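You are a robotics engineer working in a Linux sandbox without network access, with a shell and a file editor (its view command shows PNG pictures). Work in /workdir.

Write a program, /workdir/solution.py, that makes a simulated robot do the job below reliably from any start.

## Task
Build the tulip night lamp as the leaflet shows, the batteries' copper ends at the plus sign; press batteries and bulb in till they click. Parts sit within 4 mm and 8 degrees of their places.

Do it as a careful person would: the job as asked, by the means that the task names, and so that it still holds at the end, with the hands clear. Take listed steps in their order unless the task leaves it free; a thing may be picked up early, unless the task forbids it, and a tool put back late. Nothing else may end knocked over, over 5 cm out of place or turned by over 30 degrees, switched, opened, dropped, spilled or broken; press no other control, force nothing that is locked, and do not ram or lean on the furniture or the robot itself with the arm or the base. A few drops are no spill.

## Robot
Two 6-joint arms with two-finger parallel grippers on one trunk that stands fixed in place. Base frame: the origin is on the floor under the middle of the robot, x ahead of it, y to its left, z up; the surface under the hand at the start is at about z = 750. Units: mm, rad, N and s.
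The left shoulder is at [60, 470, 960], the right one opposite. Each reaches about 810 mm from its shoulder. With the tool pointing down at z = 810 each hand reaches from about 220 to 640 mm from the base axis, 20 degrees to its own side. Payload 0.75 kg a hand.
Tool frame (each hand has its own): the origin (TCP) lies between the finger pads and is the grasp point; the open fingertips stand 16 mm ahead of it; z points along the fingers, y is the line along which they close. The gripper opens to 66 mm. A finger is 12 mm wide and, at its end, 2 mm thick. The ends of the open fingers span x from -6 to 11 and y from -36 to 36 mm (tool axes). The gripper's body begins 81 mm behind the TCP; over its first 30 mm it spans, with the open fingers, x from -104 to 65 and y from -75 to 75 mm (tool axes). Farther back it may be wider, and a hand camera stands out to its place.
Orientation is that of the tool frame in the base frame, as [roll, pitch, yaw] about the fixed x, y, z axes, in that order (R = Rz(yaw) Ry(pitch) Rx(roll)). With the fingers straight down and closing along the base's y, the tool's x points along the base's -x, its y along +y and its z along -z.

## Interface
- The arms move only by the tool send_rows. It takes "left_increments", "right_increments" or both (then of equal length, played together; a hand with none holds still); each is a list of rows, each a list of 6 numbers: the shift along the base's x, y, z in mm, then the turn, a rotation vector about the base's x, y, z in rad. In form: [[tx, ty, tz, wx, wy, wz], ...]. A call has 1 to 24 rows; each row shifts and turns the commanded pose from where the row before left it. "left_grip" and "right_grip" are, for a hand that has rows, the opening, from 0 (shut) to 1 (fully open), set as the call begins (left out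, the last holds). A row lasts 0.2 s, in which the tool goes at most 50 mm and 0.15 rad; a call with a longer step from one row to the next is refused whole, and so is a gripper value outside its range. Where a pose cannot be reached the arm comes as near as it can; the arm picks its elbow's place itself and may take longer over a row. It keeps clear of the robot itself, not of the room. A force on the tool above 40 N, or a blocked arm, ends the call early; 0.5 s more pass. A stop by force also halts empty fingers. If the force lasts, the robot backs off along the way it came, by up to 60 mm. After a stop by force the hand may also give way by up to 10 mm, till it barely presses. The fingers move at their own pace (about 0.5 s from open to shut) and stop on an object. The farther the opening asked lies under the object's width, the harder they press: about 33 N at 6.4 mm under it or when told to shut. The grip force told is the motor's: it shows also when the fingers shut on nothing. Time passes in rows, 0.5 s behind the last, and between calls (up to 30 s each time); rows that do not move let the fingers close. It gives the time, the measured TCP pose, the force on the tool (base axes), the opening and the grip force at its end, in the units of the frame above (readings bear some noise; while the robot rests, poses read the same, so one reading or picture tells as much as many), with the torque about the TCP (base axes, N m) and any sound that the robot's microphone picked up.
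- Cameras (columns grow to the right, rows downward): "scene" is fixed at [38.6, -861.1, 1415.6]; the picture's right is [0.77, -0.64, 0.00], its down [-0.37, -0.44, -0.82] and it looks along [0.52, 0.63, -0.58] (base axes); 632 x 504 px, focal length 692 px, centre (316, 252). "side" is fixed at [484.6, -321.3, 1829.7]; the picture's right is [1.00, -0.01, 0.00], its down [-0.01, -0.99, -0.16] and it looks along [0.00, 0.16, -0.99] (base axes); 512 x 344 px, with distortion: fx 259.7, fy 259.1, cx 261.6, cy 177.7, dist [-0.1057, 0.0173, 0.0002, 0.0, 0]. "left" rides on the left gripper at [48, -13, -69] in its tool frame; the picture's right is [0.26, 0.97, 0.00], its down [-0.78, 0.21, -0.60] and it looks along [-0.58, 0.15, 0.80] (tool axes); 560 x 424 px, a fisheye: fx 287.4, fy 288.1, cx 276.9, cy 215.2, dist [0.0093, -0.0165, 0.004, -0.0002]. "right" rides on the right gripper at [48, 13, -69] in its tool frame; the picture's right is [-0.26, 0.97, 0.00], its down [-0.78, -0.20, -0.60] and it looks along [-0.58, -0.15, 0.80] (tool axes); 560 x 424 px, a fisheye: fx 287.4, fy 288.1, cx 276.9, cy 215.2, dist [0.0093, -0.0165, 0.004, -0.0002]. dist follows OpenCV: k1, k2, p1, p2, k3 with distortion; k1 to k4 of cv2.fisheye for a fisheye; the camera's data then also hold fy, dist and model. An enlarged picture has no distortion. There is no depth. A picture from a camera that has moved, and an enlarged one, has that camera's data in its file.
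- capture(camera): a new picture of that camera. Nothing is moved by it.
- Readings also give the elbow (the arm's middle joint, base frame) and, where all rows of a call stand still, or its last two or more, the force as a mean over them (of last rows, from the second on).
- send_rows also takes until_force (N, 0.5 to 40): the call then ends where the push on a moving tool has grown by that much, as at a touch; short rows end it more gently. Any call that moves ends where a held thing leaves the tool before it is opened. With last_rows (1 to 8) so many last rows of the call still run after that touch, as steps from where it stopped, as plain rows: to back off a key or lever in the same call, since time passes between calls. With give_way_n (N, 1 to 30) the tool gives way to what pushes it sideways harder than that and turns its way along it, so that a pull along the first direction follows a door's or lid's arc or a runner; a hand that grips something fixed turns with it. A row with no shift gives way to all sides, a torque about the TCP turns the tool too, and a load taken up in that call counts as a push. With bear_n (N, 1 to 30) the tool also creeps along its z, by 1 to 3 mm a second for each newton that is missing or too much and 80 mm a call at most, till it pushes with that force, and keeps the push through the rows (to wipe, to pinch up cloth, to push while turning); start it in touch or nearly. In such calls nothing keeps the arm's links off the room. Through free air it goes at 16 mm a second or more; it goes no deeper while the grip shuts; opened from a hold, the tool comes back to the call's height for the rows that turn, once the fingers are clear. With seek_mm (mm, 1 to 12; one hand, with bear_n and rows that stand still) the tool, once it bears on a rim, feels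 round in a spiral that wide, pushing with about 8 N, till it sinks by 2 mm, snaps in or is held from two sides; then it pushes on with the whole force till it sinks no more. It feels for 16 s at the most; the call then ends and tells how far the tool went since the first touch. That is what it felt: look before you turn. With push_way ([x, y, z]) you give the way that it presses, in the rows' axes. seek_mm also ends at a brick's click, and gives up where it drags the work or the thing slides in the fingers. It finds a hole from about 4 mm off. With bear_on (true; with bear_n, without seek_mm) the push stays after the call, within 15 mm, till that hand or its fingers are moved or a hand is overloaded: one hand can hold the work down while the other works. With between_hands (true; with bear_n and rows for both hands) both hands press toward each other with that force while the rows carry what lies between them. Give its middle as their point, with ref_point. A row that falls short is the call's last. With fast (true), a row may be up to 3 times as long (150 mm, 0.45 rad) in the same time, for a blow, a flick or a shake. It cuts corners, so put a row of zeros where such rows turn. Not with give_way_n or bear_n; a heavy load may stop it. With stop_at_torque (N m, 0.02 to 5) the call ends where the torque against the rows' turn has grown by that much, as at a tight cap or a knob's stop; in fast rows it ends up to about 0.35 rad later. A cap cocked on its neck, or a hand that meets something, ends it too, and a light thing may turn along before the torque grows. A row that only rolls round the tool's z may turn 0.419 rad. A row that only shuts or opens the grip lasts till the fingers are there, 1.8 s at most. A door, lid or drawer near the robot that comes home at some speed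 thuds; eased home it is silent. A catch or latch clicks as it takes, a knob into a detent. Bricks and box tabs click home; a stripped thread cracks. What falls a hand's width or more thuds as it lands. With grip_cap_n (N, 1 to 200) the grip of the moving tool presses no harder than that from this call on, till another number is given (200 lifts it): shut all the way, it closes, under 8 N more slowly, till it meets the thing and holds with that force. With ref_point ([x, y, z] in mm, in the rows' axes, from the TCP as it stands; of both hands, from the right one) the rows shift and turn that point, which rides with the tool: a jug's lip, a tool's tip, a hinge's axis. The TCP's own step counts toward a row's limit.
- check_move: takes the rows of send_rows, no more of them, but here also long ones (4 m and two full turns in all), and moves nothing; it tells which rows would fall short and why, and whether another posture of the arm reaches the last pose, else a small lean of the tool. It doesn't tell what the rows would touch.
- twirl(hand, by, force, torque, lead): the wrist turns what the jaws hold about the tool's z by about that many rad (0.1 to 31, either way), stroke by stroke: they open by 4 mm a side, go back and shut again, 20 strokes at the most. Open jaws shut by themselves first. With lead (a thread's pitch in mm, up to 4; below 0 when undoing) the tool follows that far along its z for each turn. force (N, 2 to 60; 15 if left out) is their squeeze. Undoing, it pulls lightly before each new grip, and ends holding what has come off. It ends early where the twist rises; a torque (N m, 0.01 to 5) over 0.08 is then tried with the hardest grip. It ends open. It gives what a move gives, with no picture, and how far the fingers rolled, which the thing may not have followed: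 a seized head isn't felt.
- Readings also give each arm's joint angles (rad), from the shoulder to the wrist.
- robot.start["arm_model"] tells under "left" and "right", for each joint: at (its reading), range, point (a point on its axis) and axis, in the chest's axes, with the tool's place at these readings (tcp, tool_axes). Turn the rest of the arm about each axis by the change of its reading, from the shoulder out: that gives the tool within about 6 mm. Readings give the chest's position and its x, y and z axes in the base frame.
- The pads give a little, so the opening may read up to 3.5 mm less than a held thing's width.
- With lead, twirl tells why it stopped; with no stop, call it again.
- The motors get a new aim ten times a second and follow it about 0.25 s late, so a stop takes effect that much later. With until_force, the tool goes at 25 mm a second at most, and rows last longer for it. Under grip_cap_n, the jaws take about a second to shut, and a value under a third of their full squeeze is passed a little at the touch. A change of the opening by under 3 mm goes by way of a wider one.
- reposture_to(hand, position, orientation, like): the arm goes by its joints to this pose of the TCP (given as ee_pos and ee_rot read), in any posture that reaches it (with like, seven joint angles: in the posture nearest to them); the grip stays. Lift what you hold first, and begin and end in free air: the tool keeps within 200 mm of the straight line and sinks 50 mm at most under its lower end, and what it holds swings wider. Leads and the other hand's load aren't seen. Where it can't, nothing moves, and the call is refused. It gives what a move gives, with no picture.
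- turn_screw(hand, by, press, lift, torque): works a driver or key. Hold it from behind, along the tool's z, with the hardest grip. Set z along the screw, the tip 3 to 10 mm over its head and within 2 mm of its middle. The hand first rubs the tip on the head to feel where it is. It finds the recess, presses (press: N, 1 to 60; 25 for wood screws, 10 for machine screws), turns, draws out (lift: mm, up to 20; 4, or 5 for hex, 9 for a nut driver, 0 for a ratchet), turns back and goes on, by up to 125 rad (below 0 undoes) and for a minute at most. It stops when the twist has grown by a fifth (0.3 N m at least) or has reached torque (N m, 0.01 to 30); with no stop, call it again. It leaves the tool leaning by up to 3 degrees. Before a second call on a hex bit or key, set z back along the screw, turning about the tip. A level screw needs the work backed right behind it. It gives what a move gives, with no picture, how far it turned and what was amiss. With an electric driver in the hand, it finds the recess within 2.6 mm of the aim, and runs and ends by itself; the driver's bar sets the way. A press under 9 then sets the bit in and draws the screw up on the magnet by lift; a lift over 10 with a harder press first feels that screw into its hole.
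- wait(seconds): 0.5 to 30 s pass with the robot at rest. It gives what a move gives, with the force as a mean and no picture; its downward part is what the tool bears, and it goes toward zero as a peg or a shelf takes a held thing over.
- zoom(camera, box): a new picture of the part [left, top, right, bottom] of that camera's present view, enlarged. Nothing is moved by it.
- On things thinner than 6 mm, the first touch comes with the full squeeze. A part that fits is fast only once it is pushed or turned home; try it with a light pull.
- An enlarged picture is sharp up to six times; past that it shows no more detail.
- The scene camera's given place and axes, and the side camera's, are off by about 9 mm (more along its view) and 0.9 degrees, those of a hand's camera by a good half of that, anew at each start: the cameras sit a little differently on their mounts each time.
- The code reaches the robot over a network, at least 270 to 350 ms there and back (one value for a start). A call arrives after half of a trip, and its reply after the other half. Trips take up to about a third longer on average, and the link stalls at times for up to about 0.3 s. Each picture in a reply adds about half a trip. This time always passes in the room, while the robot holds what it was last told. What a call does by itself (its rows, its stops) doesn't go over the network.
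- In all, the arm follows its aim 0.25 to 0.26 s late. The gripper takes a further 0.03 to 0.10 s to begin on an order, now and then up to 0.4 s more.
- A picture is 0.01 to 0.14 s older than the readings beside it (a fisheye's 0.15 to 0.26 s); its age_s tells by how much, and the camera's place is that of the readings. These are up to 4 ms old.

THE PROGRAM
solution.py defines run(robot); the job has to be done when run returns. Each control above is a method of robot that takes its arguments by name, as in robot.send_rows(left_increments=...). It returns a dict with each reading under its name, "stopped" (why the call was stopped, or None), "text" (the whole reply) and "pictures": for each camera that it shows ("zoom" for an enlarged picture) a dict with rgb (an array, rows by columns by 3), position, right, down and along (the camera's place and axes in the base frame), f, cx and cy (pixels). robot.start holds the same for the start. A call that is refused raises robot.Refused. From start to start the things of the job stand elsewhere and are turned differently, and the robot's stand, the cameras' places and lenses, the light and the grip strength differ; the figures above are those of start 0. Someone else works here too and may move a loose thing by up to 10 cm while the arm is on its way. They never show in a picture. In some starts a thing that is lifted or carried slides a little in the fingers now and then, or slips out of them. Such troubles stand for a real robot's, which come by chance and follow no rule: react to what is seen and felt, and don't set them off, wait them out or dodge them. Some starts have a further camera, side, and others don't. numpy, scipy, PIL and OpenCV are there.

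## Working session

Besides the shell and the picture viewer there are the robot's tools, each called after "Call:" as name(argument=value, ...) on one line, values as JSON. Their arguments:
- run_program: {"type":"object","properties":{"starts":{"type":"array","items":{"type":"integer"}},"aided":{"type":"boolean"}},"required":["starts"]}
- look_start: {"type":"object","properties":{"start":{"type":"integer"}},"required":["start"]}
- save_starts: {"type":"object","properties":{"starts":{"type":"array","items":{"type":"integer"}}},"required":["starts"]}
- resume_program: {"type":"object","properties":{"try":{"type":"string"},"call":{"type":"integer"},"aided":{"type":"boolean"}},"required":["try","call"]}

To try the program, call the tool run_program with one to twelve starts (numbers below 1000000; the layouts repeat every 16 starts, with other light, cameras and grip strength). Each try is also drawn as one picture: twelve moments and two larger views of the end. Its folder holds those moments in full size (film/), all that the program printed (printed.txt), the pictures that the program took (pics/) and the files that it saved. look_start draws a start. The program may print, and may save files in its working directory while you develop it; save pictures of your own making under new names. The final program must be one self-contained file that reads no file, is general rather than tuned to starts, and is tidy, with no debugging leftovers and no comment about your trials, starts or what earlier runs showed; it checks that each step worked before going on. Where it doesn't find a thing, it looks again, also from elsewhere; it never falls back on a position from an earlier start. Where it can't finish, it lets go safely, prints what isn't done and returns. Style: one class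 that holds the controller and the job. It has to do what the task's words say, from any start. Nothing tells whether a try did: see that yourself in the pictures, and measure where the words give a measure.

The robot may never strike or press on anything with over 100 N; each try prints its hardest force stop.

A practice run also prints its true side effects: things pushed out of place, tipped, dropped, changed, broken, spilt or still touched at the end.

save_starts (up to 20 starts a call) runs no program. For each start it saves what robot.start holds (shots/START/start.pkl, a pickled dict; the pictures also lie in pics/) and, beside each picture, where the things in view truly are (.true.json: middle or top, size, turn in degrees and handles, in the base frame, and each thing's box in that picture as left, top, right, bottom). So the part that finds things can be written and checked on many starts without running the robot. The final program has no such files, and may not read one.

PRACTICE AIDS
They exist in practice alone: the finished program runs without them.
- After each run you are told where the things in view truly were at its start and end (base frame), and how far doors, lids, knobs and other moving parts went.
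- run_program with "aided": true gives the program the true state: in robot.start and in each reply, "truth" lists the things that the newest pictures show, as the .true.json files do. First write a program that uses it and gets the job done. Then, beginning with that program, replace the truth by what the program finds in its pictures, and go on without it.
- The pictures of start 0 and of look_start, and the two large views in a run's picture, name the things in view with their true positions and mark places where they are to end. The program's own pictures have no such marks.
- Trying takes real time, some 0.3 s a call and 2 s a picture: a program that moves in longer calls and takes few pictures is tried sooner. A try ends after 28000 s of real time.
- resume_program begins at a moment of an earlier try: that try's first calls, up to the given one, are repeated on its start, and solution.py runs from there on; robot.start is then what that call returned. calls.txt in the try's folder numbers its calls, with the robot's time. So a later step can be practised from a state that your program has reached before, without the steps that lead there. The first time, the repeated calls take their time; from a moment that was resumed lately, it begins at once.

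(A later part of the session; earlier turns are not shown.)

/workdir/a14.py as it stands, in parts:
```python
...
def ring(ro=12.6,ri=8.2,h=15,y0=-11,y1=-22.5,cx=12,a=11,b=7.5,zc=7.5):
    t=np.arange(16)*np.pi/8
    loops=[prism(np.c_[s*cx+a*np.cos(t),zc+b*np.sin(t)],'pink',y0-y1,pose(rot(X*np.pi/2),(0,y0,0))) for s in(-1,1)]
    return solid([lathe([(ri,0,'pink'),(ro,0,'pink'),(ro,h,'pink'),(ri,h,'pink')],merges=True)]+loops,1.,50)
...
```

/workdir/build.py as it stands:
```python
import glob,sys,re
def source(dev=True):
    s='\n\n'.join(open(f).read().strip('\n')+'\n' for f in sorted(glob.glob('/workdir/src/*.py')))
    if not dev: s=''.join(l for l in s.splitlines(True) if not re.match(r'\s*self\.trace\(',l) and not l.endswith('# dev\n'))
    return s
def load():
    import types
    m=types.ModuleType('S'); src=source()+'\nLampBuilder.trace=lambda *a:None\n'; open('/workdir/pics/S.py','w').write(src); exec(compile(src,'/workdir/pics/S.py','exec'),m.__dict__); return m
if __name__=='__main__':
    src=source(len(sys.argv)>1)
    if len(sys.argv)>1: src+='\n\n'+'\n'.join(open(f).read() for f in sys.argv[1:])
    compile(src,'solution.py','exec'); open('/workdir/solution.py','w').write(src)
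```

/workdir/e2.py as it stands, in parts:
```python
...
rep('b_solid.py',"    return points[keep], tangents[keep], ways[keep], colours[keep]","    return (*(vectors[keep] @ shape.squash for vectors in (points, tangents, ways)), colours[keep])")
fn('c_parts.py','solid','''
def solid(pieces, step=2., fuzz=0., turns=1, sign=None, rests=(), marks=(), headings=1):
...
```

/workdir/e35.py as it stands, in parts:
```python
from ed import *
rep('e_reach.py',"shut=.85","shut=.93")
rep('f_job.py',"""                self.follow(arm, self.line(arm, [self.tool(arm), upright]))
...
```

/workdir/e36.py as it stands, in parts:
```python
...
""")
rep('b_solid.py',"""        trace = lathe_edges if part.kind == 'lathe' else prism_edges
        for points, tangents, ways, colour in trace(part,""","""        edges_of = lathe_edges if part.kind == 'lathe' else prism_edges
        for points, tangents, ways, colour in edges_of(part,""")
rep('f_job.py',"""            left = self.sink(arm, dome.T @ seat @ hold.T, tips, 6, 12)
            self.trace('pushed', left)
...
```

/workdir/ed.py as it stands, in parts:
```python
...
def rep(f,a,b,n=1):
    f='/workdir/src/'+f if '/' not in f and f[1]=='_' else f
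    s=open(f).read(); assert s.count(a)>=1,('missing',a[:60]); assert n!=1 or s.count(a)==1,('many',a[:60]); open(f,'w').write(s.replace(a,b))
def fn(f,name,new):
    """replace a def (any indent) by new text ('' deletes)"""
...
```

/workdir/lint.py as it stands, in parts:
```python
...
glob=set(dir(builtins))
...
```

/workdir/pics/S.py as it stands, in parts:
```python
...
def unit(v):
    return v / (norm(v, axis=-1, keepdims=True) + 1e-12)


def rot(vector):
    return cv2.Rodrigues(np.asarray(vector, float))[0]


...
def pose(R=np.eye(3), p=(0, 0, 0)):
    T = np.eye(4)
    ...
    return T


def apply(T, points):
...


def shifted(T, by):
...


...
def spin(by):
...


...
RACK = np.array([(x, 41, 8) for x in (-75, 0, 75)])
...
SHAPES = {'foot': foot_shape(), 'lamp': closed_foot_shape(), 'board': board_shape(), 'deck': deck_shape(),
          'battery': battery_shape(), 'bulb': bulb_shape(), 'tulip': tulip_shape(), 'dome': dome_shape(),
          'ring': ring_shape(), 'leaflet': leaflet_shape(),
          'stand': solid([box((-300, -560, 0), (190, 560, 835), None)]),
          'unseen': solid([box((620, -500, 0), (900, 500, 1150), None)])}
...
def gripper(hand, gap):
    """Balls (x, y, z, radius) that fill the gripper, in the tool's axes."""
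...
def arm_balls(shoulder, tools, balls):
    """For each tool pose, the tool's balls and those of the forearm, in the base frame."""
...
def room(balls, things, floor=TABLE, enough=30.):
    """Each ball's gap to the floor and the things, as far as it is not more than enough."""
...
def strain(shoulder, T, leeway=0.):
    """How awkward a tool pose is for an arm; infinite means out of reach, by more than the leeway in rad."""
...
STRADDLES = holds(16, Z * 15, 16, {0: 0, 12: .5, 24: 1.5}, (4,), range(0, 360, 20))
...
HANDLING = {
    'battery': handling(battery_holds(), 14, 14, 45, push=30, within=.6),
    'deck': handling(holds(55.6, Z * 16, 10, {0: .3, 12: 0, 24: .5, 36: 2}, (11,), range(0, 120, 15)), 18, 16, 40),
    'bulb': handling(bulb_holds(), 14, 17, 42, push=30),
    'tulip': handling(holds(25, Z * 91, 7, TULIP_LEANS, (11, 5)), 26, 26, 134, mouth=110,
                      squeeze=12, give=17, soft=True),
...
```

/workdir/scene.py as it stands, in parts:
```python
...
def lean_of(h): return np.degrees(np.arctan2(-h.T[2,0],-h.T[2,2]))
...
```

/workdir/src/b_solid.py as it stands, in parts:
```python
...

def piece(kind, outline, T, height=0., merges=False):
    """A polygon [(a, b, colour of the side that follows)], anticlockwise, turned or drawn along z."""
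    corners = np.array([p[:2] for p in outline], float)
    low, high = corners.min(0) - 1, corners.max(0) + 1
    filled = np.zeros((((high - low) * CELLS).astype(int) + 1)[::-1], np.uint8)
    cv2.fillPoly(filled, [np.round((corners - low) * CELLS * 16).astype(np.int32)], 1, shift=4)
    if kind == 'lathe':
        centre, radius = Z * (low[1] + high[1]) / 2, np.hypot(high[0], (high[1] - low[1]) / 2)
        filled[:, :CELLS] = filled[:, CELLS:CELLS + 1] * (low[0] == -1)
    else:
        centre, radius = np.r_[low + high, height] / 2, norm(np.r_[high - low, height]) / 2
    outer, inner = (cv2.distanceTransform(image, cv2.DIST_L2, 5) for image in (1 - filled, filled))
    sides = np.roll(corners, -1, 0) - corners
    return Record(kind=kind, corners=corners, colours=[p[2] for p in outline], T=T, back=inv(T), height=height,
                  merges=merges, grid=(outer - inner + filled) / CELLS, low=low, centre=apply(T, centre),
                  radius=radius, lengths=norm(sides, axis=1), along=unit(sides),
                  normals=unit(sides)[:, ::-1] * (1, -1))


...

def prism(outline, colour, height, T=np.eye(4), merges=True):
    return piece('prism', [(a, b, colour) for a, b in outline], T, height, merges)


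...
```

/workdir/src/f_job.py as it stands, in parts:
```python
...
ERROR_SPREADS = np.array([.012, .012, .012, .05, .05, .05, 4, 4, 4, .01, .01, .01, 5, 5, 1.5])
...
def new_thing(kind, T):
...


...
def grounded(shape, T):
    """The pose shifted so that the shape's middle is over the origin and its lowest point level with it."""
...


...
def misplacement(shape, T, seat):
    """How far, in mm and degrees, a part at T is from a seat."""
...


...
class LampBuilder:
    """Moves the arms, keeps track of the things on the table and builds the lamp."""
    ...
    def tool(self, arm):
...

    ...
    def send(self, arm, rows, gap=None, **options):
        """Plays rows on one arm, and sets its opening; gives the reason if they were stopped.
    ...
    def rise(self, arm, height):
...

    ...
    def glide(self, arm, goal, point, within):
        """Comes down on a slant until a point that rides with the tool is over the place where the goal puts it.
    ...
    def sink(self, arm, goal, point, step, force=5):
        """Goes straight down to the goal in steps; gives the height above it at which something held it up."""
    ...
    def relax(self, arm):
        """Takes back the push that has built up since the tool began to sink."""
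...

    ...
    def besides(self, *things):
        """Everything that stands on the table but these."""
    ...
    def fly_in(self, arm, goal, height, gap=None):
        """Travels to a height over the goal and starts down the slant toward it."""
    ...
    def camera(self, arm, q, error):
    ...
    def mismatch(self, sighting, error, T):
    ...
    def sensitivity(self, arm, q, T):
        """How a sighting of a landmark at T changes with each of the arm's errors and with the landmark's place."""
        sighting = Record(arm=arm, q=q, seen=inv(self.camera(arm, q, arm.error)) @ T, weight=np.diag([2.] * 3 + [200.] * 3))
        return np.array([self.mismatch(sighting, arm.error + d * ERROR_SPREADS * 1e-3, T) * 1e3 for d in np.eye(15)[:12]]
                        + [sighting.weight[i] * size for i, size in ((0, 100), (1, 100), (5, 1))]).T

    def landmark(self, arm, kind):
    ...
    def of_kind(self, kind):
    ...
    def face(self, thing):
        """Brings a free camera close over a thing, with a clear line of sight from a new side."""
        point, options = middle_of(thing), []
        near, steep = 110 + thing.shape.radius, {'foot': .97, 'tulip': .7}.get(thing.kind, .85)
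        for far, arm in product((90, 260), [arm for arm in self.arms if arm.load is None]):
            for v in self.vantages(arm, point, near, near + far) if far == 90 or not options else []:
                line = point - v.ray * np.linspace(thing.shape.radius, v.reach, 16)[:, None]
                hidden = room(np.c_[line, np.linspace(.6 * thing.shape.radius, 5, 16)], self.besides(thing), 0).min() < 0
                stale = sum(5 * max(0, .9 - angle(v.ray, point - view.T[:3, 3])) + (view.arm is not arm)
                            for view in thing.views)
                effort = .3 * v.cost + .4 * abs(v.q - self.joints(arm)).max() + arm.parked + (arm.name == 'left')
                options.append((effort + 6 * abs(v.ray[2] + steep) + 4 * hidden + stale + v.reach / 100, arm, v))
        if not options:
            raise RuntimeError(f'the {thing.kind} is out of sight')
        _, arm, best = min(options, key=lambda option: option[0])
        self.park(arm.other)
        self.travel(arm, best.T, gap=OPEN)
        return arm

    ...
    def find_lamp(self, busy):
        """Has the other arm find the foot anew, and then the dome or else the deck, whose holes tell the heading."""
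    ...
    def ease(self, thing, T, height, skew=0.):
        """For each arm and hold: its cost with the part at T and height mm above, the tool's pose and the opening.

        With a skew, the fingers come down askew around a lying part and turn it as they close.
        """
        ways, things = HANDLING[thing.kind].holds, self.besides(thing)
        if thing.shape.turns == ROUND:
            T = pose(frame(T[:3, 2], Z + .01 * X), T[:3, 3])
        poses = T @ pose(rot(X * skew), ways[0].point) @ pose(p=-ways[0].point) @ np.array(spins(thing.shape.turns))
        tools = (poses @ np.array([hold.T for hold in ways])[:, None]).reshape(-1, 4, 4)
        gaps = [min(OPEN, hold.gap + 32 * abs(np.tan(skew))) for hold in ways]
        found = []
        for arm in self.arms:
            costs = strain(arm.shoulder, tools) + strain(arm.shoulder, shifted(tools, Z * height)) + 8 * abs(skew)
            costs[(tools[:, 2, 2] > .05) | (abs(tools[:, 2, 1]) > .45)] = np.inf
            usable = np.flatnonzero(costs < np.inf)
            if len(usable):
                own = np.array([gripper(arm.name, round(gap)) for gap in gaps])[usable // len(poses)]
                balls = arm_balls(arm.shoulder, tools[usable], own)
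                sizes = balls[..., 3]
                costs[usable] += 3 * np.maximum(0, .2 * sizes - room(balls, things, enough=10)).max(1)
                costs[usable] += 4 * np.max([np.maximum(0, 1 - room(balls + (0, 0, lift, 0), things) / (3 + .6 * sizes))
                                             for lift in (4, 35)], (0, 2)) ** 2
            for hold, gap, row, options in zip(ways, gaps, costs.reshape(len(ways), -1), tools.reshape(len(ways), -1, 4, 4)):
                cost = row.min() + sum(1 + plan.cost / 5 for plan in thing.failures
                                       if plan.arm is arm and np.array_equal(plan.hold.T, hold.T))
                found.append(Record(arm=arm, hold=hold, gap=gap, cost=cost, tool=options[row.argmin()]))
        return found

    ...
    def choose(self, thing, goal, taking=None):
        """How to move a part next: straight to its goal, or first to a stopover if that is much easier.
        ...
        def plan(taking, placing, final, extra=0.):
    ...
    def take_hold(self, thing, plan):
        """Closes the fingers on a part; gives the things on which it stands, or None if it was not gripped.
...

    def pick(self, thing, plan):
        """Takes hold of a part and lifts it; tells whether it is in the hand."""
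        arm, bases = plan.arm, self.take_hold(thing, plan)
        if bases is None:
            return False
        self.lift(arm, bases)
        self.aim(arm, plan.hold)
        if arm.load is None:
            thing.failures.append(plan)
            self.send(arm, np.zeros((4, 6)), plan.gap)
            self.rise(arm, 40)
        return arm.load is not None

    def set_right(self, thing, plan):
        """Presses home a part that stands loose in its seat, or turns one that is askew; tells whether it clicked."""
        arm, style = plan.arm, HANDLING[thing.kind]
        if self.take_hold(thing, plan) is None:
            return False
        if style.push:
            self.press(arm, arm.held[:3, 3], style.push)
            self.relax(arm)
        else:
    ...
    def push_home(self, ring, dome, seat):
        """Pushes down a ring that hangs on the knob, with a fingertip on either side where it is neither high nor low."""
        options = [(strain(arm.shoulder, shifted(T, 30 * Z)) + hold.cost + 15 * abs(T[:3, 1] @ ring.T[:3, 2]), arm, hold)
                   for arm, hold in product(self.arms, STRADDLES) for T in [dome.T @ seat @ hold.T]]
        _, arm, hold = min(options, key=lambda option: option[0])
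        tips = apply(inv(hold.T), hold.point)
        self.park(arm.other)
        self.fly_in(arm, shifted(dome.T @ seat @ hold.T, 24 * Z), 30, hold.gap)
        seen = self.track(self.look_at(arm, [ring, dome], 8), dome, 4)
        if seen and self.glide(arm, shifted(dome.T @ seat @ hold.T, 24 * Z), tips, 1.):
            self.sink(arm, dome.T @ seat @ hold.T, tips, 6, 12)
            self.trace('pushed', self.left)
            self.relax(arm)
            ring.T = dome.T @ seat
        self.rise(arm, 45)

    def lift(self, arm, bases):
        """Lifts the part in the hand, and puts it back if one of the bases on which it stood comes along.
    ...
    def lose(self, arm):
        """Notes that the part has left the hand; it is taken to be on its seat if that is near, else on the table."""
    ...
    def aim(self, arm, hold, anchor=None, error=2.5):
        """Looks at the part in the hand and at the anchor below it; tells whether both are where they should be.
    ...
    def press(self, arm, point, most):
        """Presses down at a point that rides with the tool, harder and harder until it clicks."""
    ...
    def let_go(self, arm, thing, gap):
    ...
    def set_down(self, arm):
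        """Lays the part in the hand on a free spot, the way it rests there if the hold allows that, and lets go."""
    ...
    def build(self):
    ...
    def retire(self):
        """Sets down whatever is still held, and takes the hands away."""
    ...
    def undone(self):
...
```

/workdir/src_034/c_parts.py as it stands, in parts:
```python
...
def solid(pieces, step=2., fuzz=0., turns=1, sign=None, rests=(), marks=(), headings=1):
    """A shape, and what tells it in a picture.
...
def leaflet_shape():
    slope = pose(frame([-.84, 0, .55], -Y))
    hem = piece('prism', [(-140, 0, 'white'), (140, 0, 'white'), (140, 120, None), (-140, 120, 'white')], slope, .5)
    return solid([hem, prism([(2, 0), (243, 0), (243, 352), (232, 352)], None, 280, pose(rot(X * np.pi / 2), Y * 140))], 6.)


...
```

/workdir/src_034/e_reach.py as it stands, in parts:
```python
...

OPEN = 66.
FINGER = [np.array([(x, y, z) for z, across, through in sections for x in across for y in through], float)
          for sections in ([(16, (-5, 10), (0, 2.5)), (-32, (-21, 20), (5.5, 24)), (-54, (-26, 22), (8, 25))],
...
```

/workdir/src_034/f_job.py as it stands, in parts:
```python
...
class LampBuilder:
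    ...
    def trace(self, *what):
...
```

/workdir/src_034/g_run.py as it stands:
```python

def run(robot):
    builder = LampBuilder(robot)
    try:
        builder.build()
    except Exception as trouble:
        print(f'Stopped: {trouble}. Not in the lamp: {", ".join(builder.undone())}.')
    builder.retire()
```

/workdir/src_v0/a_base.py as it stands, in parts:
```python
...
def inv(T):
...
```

```bash
cd /workdir; cat ed.py; cat > e37.py <<'EOF'
from ed import *
rep('b_solid.py',"def piece(kind, outline, T,","def piece(kind, polygon, T,")
rep('b_solid.py',"[p[:2] for p in outline]","[p[:2] for p in polygon]")
rep('b_solid.py',"[p[2] for p in outline]","[p[2] for p in polygon]")
rep('b_solid.py',"def prism(outline, colour","def prism(polygon, colour")
rep('b_solid.py',"for a, b in outline]","for a, b in polygon]")
rep('c_parts.py',"""    return solid([hem, prism([(2, 0), (243, 0), (243, 352), (232, 352)], None, 280, pose(rot(X * np.pi / 2), Y * 140))], 6.)
""","""    easel = prism([(2, 0), (243, 0), (243, 352), (232, 352)], None, 280, pose(rot(X * np.pi / 2), Y * 140))
    return solid([hem, easel], 6.)
""")
rep('f_job.py',"""        sighting = Record(arm=arm, q=q, seen=inv(self.camera(arm, q, arm.error)) @ T, weight=np.diag([2.] * 3 + [200.] * 3))
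        return np.array([self.mismatch(sighting, arm.error + d * ERROR_SPREADS * 1e-3, T) * 1e3 for d in np.eye(15)[:12]]
                        + [sighting.weight[i] * size for i, size in ((0, 100), (1, 100), (5, 1))]).T
""","""        weight, steps = np.diag([2.] * 3 + [200.] * 3), np.diag(ERROR_SPREADS)[:12] / 1000
        sighting = Record(arm=arm, q=q, seen=inv(self.camera(arm, q, arm.error)) @ T, weight=weight)
        return np.array([self.mismatch(sighting, arm.error + step, T) * 1000 for step in steps]
                        + [weight[i] * size for i, size in ((0, 100), (1, 100), (5, 1))]).T
""")
rep('f_job.py',"""                hidden = room(np.c_[line, np.linspace(.6 * thing.shape.radius, 5, 16)], self.besides(thing), 0).min() < 0
""","""                cone = np.c_[line, np.linspace(.6 * thing.shape.radius, 5, 16)]
                hidden = room(cone, self.besides(thing), 0).min() < 0
""")
rep('f_job.py',"""            for hold, gap, row, options in zip(ways, gaps, costs.reshape(len(ways), -1), tools.reshape(len(ways), -1, 4, 4)):
""","""            for hold, gap, row, options in zip(ways, gaps, np.split(costs, len(ways)), np.split(tools, len(ways))):
""")
rep('f_job.py','''        """Pushes down a ring that hangs on the knob, with a fingertip on either side where it is neither high nor low."""
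        options = [(strain(arm.shoulder, shifted(T, 30 * Z)) + hold.cost + 15 * abs(T[:3, 1] @ ring.T[:3, 2]), arm, hold)
                   for arm, hold in product(self.arms, STRADDLES) for T in [dome.T @ seat @ hold.T]]
        _, arm, hold = min(options, key=lambda option: option[0])
''','''        """Pushes down a ring that hangs on the knob, with a fingertip on each of two sides that are level."""
        options = []
        for arm, hold in product(self.arms, STRADDLES):
            above = shifted(dome.T @ seat @ hold.T, 30 * Z)
            options.append((strain(arm.shoulder, above) + hold.cost + 15 * abs(above[:, 1] @ ring.T[:, 2]), arm, hold))
        _, arm, hold = min(options, key=lambda option: option[0])
''')
fn('f_job.py','place','''    def target(self, plan, height):
        """The tool's pose at which the part in the hand is so high above its seat."""
        seat = plan.anchor.T @ plan.seat if plan.anchor else plan.seat
        return shifted(seat @ inv(plan.arm.held), Z * height)

    def steer(self, plan, height, within):
        return self.glide(plan.arm, self.target(plan, height), apply(plan.arm.held, plan.lead), within)

    def lower(self, plan, height, step):
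        return self.sink(plan.arm, self.target(plan, height), apply(plan.arm.held, plan.lead), step)

    def line_up(self, plan, style):
        """Carries the part in the hand to where it can go straight down; tells whether it is there."""
        arm, hold, anchor, top = plan.arm, plan.hold, plan.anchor, style.mouth or style.entry
        if anchor is None:
            stopped = self.fly_in(arm, self.target(plan, style.entry), 30)
            self.aim(arm, hold)
            return not stopped and arm.load and self.steer(plan, style.entry, 3)
        if self.fly_in(arm, self.target(plan, top), style.hover - top) or not self.aim(arm, hold, anchor, 5):
            return False
        if style.mouth and not (self.steer(plan, top, 3) and self.lower(plan, style.entry + 20, 16) < 3
                                and self.aim(arm, hold, anchor, 4)):
            return False
        return (self.steer(plan, style.entry + 7, 3) and self.aim(arm, hold, anchor)
                and self.steer(plan, style.entry, style.within) and (not style.catch or self.thread(plan, style)))

    def thread(self, plan, style):
        """Eases the ring onto the knob; if its rim catches, the seat is shifted toward the side that rises."""
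        arm, hold, dome = plan.arm, plan.hold, plan.anchor
        if not (self.aim(arm, hold, dome) and self.steer(plan, style.entry, 1.3 * style.within)):
            return False
        for height in (style.catch + 2, style.catch - 2):
            self.lower(plan, height, 4)
            if not self.aim(arm, hold, dome):
                return False
            off = inv(dome.T @ plan.seat) @ self.tool(arm) @ arm.held
            self.trace('stage', height, off[:3, 3], 57.3 * off[:2, 2])
            if norm(off[:2, 2]) > .12:
                plan.seat = plan.seat @ pose(p=-unit(off[:3, 2] * (1, 1, 0)))
                self.lift(arm, [dome])
                return False
        return True

    def settle(self, plan, style):
        """Lowers the part in the hand onto its seat, and presses it if it has to click; tells whether it is down."""
        arm, hold, anchor, shape = plan.arm, plan.hold, plan.anchor, plan.arm.load.shape

        def entered():
            return (self.tool(arm) @ arm.held)[2, 3] < (self.target(plan, style.entry - 5) @ arm.held)[2, 3]

        self.lower(plan, style.stop, 6)
        self.trace('sunk', self.left + style.stop)
        if anchor and style.push and (entered() or self.aim(arm, hold, anchor) and entered()):
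            self.press(arm, arm.held[:3, 3], style.push)
        self.relax(arm)
        known = self.clicked or self.aim(arm, hold, anchor) or arm.load and not anchor
        shift, turn = misplacement(shape, self.tool(arm) @ arm.held, self.target(plan, 0) @ arm.held)
        self.trace('seated', known, shift, turn, self.clicked)
        allowed = 6 if not anchor else 1.5 if style.push else 4
        return self.clicked or known and turn < 10 and shift < allowed or anchor and shift < style.catch

    def place(self, thing, plan, anchor):
        """Carries the part in the hand to its goal and lets go; tells whether it got there, else lays it down.

        The goal is a seat on the anchor or, with no anchor, a spot on the table.
        """
        arm, style = plan.arm, HANDLING[thing.kind]
        plan.anchor, plan.seat = anchor, inv(anchor.T) @ plan.goal if anchor else plan.goal
        plan.lead = np.zeros(3) if anchor else thing.shape.middle
        for attempt in range(5 if anchor else 3):
            if self.line_up(plan, style) and self.settle(plan, style):
                self.let_go(arm, thing, plan.hold.gap)
                return True
            self.rise(arm, max(0, self.target(plan, style.hover)[2, 3] - self.tool(arm)[2, 3]))
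            if arm.load is None:
                return False
            if anchor and attempt == 2:
                self.find_lamp(arm)
        thing.failures.append(plan)
        self.set_down(arm)
        return False
''')
rep('f_job.py',"def settle(self, plan, style):","def settle(self, plan, style, shape):")
rep('f_job.py',"arm, hold, anchor, shape = plan.arm, plan.hold, plan.anchor, plan.arm.load.shape","arm, hold, anchor = plan.arm, plan.hold, plan.anchor")
rep('f_job.py',"self.settle(plan, style):","self.settle(plan, style, thing.shape):")
EOF
python3 e37.py; python3 lint.py
```

```text
import re
def rep(f,a,b,n=1):
    f='/workdir/src/'+f if '/' not in f and f[1]=='_' else f
    s=open(f).read(); assert s.count(a)>=1,('missing',a[:60]); assert n!=1 or s.count(a)==1,('many',a[:60]); open(f,'w').write(s.replace(a,b))
def fn(f,name,new):
    """replace a def (any indent) by new text ('' deletes)"""
    f='/workdir/src/'+f if '/' not in f and f[1]=='_' else f
    L=open(f).read().split('\n'); i=[k for k,l in enumerate(L) if re.match(r'\s*def %s\('%name,l)]; assert len(i)==1,(name,i); i=i[0]
    ind=len(L[i])-len(L[i].lstrip()); j=i+1
    while j<len(L) and (not L[j].strip() or len(L[j])-len(L[j].lstrip())>ind): j+=1
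    if new.strip():
        while not L[j-1].strip(): j-=1
        L[i:j]=new.strip('\n').split('\n')
    else: L[i:j]=[]
    open(f,'w').write('\n'.join(L))
big fit 42
undefined run trouble
1902 lines
```

```bash
cd /workdir; cat > e38.py <<'EOF'
from ed import *
fn('f_job.py','pick','''    def pick(self, thing, plan):
        """Takes hold of a part and lifts it; tells whether it is in the hand.

        A part that has slid out past the fingertips is put back before it falls.
        """
        arm, bases = plan.arm, self.take_hold(thing, plan)
        if bases is None:
            return False
        start = self.tool(arm)
        self.lift(arm, bases)
        if self.aim(arm, plan.hold) and apply(arm.held, plan.hold.point)[2] > FINGERTIP + 4:
            self.trace('putback')
            self.sink(arm, start, np.zeros(3), 6)
            self.relax(arm)
            self.lose(arm)
        if arm.load is None:
            thing.failures.append(plan)
            self.send(arm, np.zeros((4, 6)), plan.gap)
            self.rise(arm, 40)
        return arm.load is not None
''')
rep('e_reach.py',"OPEN = 66.\n","OPEN, FINGERTIP = 66., 16.\n")
open('src/g_run.py','w').write('''
def run(robot):
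    builder = LampBuilder(robot)
    try:
        builder.build()
    except Exception as trouble:
        print(f'Stopped: {trouble}. Not in the lamp: {", ".join(builder.undone())}.')
    try:
        builder.retire()
    except Exception as trouble:
        print(f'The hands could not be taken away: {trouble}.')
''')
EOF
python3 e38.py; python3 lint.py; cat scene.py; python3 - <<'EOF'
import json,glob,numpy as np
for s in range(16):
    T={}
    for f in glob.glob('/workdir/shots/%d/pics/*.true.json'%s):
        d=json.load(open(f)); d=d if isinstance(d,list) else d.get('things',d)
        for t in d: T[(t['name'],tuple(t['centre']))]=t
    if s==0: print(sorted({k[0] for k in T}))
    g=lambda n:[t for k,t in T.items() if n in k[0]]
    o=np.array(g('floral tape')[0]['centre'][:2])-(610,295)
    print(s,o,*['%s%s'%(n[:4],[tuple(int(v) for v in np.r_[t['centre'][:2]-o,t['centre'][2]-750]) for t in g(n)]) for n in ('lamp foot','deck','clear dome','bow','battery','bulb','tulip board')])
EOF
```

```text
big fit 42
undefined run trouble
1912 lines
from dev import *
KIND={'wooden lamp foot':'foot','green moss deck':'deck','pink chenille tulip':'tulip','clear dome':'dome','pink bow ring':'ring','teal battery':'battery','plug-in bulb':'bulb','tulip board':'board'}
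def truths(s):
    T={}
    for f in glob.glob(f'shots/{s}/pics/*.true.json'):
        for t in json.load(open(f))['things']: T[t['name'],tuple(t['centre'])]=t
    return list(T.values())
def scene(s):
    b=builder(s); b.things=b.things[:1]; b.floor=762
    for t in truths(s):
        k=KIND.get(t['name'],'leaflet' if 'leaflet' in t['name'] else None); c=np.array(t['centre']); R=rot(Z*np.radians(t['yaw']))
        if k is None: continue
        if k=='leaflet': T=pose(rot(Z*np.radians(t['yaw']+90)),(*c[:2],750))@pose(p=X*-121.5)
        elif k=='battery': T=pose(frame(R@X,Z),c)
        elif k=='bulb': R=frame(R@[0,-1,.09],Z); T=pose(R,c-R@Z*23)
        elif k=='ring': T=pose(R,np.r_[(c+R@Y*5)[:2],t['foot_top_z'][0]+1])
        else: T=pose(R,np.r_[c[:2],t['foot_top_z'][0]])
        b.things.append(new_thing(k,T))
    b.foot=b.of_kind('foot')[0]; b.lamp=[b.foot]; b.board=b.of_kind('board')[0]
    if not b.of_kind('leaflet'): b.things.append(new_thing('leaflet',pose(p=(max(600,b.foot.T[0,3]+65),-80,750))))
    return b
def lean_of(h): return np.degrees(np.arctan2(-h.T[2,0],-h.T[2,2]))
if __name__=='__main__':
  for s in map(int,sys.argv[1:]):
    b=scene(s); o=f'{s}:'; t0=time.time()
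    def go(k,anchor,seat):
        global o
        if not [t for t in b.of_kind(k) if all(t is not p for p in b.lamp)]: o+=' (no %s)'%k; return new_thing(k,anchor.T@seat)
        t=b.loose(k); g=anchor.T@seat; p=b.choose(t,g)
        o+=f' {k[:3]} '+('%s%.1f/%.0f'%(p.arm.name[0],p.cost,lean_of(p.hold)) if p.cost<np.inf else 'inf')+('' if p.final else '*')
        if p.cost>9 and p.cost<np.inf:
            tool=(t.T@p.grasp)[None]; bl=arm_balls(p.arm.shoulder,tool,gripper(p.arm.name,round(p.gap)))[0]
            o+='(g%.0f s%.1f'%(p.gap,strain(p.arm.shoulder,tool)[0])+''.join(' %s %.1f r%.0f'%(x.kind,(r:=room(bl,[x],0)-.2*bl[:,3]).min(),bl[r.argmin(),3]) for x in b.besides(t) if (room(bl,[x],0)-.2*bl[:,3]).min()<1)+')'
        t.T=g; b.lamp.append(t); return t
    for y in (-21,21): go('battery',b.foot,pose(frame(X,Z),(0,y,19.2)))
    d=go('deck',b.foot,pose(p=Z*30)); go('bulb',d,pose(p=Z*10))
    for h in sorted(DECK_HOLES, key=lambda hole: -np.linalg.norm(apply(d.T, hole) - SHOULDERS['right'])): go('tulip',d,pose(p=h+Z*4))
    d=go('dome',b.foot,pose(p=Z*34)); go('ring',d,pose(p=Z*143)); print(o,'%.0fs'%(time.time()-t0),flush=True)
['clear dome', 'green floral tape roll', 'green moss deck', 'pink bow ring', 'pink chenille tulip', 'plug-in bulb', 'teal battery', 'tulip board', 'wooden lamp foot']
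0 [0. 0.] lamp[(574, -199, 21)] deck[(432, -387, 20)] clea[(485, -574, 92)] bow[(578, -63, 7)] batt[(376, 168, 7), (416, -211, 7)] bulb[(341, -239, 7)] tuli[(434, 30, 14)]
1 [-100.  100.] lamp[(592, -162, 21)] deck[(431, -247, 20)] clea[(495, -430, 92)] bow[(430, -139, 7)] batt[(355, 129, 15), (328, -47, 7)] bulb[(492, 215, 7)] tuli[(435, 40, 14)]
2 [0. 0.] lamp[(489, -175, 21)] deck[(461, -371, 20)] clea[(452, -523, 92)] bow[(356, -162, 7)] batt[(411, 173, 12), (412, 242, 7)] bulb[(589, -319, 7)] tuli[(423, 40, 14)]
3 [-100.    0.] lamp[(414, -198, 21)] deck[(479, -483, 20)] clea[(639, -327, 84)] bow[(604, -23, 7)] batt[(544, -209, 7), (490, 197, 7)] bulb[(397, 10, 15)] tuli[(417, 46, 14)]
4 [-100.   50.] lamp[(392, -191, 21)] deck[(382, -380, 20)] clea[(400, -566, 92)] bow[(580, -208, 7)] batt[(371, 162, 15), (518, 31, 12)] bulb[(386, 104, 15)] tuli[(418, 45, 14)]
5 [-100.    0.] lamp[(582, -217, 21)] deck[(516, -392, 20)] clea[(560, -567, 91)] bow[(386, -292, 7)] batt[(351, -169, 7), (512, 69, 12)] bulb[(376, 160, 15)] tuli[(411, 70, 14)]
6 [0. 0.] lamp[(566, -191, 21)] deck[(591, -358, 17)] clea[(397, -516, 92)] bow[(417, -152, 7)] batt[(582, -17, 7), (423, 227, 7)] bulb[(399, 13, 15)] tuli[(403, 19, 14)]Traceback (most recent call last):
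  File "<stdin>", line 9, in <module>
IndexError: list index out of range
```

```bash
cd /workdir; cat dev.py | head -40; cat > mc.py <<'EOF'
from scene import *
import pickle
def layout(seed):
    g=np.random.default_rng(seed); b=builder(0); b.things=b.things[:1]; b.floor=762
    o=np.array([g.choice([-100,-50,0]),g.choice([-50,0,50,100,150]),750.])
    def add(k,T): t=new_thing(k,T); b.things.append(t); return t
    def free(k,T,m):
        p=apply(T,SHAPES[k].skin); p=p[p[:,2]>p[:,2].min()+3]
        return room(np.c_[p[:,:2],np.maximum(p[:,2],T[2,3]+m),0*p[:,0]],b.things,0).min()>m*.9 and room(np.c_[p,0*p[:,0]],b.things,0).min()>1.5
    b.board=add('board',pose(rot(Z*np.radians(g.uniform(-100,-80))),o+(g.uniform(400,440),g.uniform(10,70),0)))
    for p in RACK: add('tulip',b.board.T@pose(p=p))
    add('leaflet',pose(rot(Z*g.uniform(-.1,.1)),(g.uniform(686,750),o[1]-100,750))@pose(p=X*-121.5))
    for k,lo,hi,m in (('foot',(380,-250),(600,-150),8),('deck',(380,-490),(600,-240),10),('dome',(380,-600),(640,-320),15),('ring',(330,-300),(610,190),8),('battery',(325,-300),(615,245),8),('battery',(325,-300),(615,245),8),('bulb',(330,-345),(600,220),8)):
        for _ in range(500):
            p=o+np.r_[g.uniform(lo,hi),0]; T=shifted(spin(g.uniform(0,6.3))@(np.eye(4) if k in('foot','deck','dome','ring') else grounded(SHAPES[k],SHAPES[k].rests[0][0])),p)
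            if k in('ring','battery','bulb') and (abs(apply(inv(b.board.T),p)[:2])<(118,83)).all(): T=shifted(T,8*Z)
            if k in('deck','dome'): T=shifted(T,8*Z)
            if free(k,T,m): add(k,T); break
        else: return None
    b.foot=b.of_kind('foot')[0]; b.lamp=[b.foot]; return b
def play(seed):
    b=layout(seed)
    if b is None: return
    out=[]; worst=[0]
    def note(t,p):
        s=('%s%.0f/%.0f'%(p.arm.name[0],p.cost,lean_of(p.hold)) if p.cost<np.inf else 'inf')+('' if p.final else '*'); worst[0]=max(worst[0],p.cost)
        if 12<p.cost<np.inf:
            tool=(t.T@p.grasp)[None]; bl=arm_balls(p.arm.shoulder,tool,gripper(p.arm.name,round(p.gap)))[0]
            s+='(s%.1f'%(strain(p.arm.shoulder,tool)[0])+''.join(' %s %.1f r%.0f'%(x.kind,(r:=room(bl,[x],0)).min(),bl[r.argmin(),3]) for x in b.besides(t) if room(bl,[x],0).min()<1)+')'
        out.append(t.kind[:3]+' '+s)
    def install(t,anchor,seat):
        for i in range(5):
            p=b.choose(t,anchor.T@seat); note(t,p)
            if p.cost==np.inf or p.final: break
            t.T=p.goal
        else: worst[0]=999
        t.T=anchor.T@seat; b.lamp.append(t)
    b.install=install; b.take_stock=lambda:None; b.find=lambda t:setattr(t,'views',[0]); b.pick=lambda t,p:True
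    def place(t,p,a): note(t,p); out[-1]='R'+out[-1]; t.T=p.goal; return True
    b.place=place
    try: b.build()
    except Exception as e: worst[0]=9999; out.append(repr(e)[:60])
    print(seed,'%.0f'%worst[0],' '.join(out),flush=True)
if __name__=='__main__':
    for seed in (range(int(sys.argv[1]),int(sys.argv[2])) if sys.argv[1]!='-' else map(int,sys.argv[2:])): play(seed)
EOF
time python3 mc.py 0 3
```

```text
import build, pickle, numpy as np, cv2, time, sys
from PIL import Image
S=build.load(); globals().update({k:v for k,v in S.__dict__.items() if not k.startswith('__')})
np.set_printoptions(precision=2,suppress=True,linewidth=200,legacy='1.25')
def mkview(p,mask=None,T=None):
    m=np.zeros(p['rgb'].shape[:2],np.float32) if mask is None else mask.astype(np.float32)
    return Record(lens=lens_of(p),T=camera_of(p) if T is None else T,tone=cv2.GaussianBlur(p['rgb'].astype(np.float32),(0,0),.6),mask=m,rgb=p['rgb'])
def draw(v,edges,T=None,k=1,crop=None):
    im=cv2.resize((255*(np.clip(v.tone,0,255)/255)**.8).astype(np.uint8),None,fx=k,fy=k,interpolation=cv2.INTER_CUBIC)
    if edges is None: return im
    uv=pixels_of(v,apply(T,edges.points))
    for p,g in zip(uv,edges.good): cv2.circle(im,tuple(int(round(x)) for x in (p+.5)*k-.5),1,(0,255,255) if g else (255,0,0),-1)
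    if crop:
        c=((uv.min(0)+uv.max(0))/2*k); r=max(np.ptp(uv,axis=0).max()*k*.6,30)
        im=cv2.warpAffine(im,np.array([[crop/2/r,0,crop/2-c[0]*crop/2/r],[0,crop/2/r,crop/2-c[1]*crop/2/r]]),(crop,crop),flags=cv2.INTER_AREA)
    return im
def sheet(ims,cols,name='pics/m.png'):
    h=max(i.shape[0] for i in ims); w=max(i.shape[1] for i in ims); M=np.zeros(((len(ims)+cols-1)//cols*h,cols*w,3),np.uint8)
    for k,i in enumerate(ims): M[k//cols*h:k//cols*h+i.shape[0],k%cols*w:k%cols*w+i.shape[1]]=i
    Image.fromarray(M).save(name)
def tune(make,par,free,cases,spreads,rounds=3,reaches=(3,2,2),minshare=.6):
    """cases: list of [views,T]; refines parameters of make(**par)"""
    from scipy.spatial import cKDTree
    for it in range(rounds):
        shape=make(**par); alts=[make(**{**par,k:par[k]+.02}) for k in free]; H=np.eye(len(free))*.5; b=np.zeros(len(free)); sh=[]
        for c in cases:
            f=fit(c[0],shape,c[1],reaches,spreads); c[1]=f.T; sh.append(f.share)
            Hc=np.zeros((6+len(free),)*2); bc=np.zeros(6+len(free)); Hc[:6,:6]=np.diag(1/np.array(spreads,float)**2)
            for v,e,s in zip(c[0],f.edges,f.shares):
                if e is None or s<minshare: continue
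                r,J=misfit(v,e,f.T); eye=apply(inv(f.T),v.T[:3,3]); cols=[]
                for a in alts:
                    P=outline(a,eye)[0]; d,i=cKDTree(P).query(e.points); cols.append(((P[i]-e.points)*J[:,:3]).sum(1)/.02*(d<.1))
                J=np.c_[J,np.array(cols).T]; w=np.minimum(3*e.worth,1)/(1+r**2)**2; Hc+=J.T@(J*w[:,None]); bc+=J.T@(w*r)
            g=Hc[6:,:6]@np.linalg.inv(Hc[:6,:6]); H+=Hc[6:,6:]-g@Hc[:6,6:]; b+=bc[6:]-g@bc[:6]
        x=np.linalg.solve(H,b)
        for k,d in zip(free,x): par[k]=round(par[k]+float(np.clip(d,-1,1)),2)
        print('share %.2f'%np.mean(sh),{k:par[k] for k in free})
    return par

0 13 bat l6/-75* bat r2/-75 bat l6/75* bat r1/-75 dec r1/24 bul r1/55 tul l5/48 tul r2/40 tul r1/33 dom r1/32 rin l13/30*(s0.3) rin r5/30
1 7 bat l5/-75* bat r1/-90 bat r1/-90 dec r0/12 bul r3/75 tul l7/40* tul r1/40 tul r1/40 tul r0/25 dom r0/22 rin r3/15
2 23 bat l8/105* bat r3/105 bat l23/-60*(s0.7) bat r3/-75 dec r0/12 bul r2/55 tul r2/40 tul r0/25 tul r0/25 dom r0/22 rin r1/-15
real	0m8.207s
user	0m8.066s
sys	0m0.216s
```

```bash
cd /workdir; python3 build.py; cp solution.py sol_035.py; (OMP_NUM_THREADS=1 OPENBLAS_NUM_THREADS=1 nice -n 15 python3 mc.py 0 400 > mc0.txt 2>&1 &) ; sleep 3
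```

```text
(no output)
```

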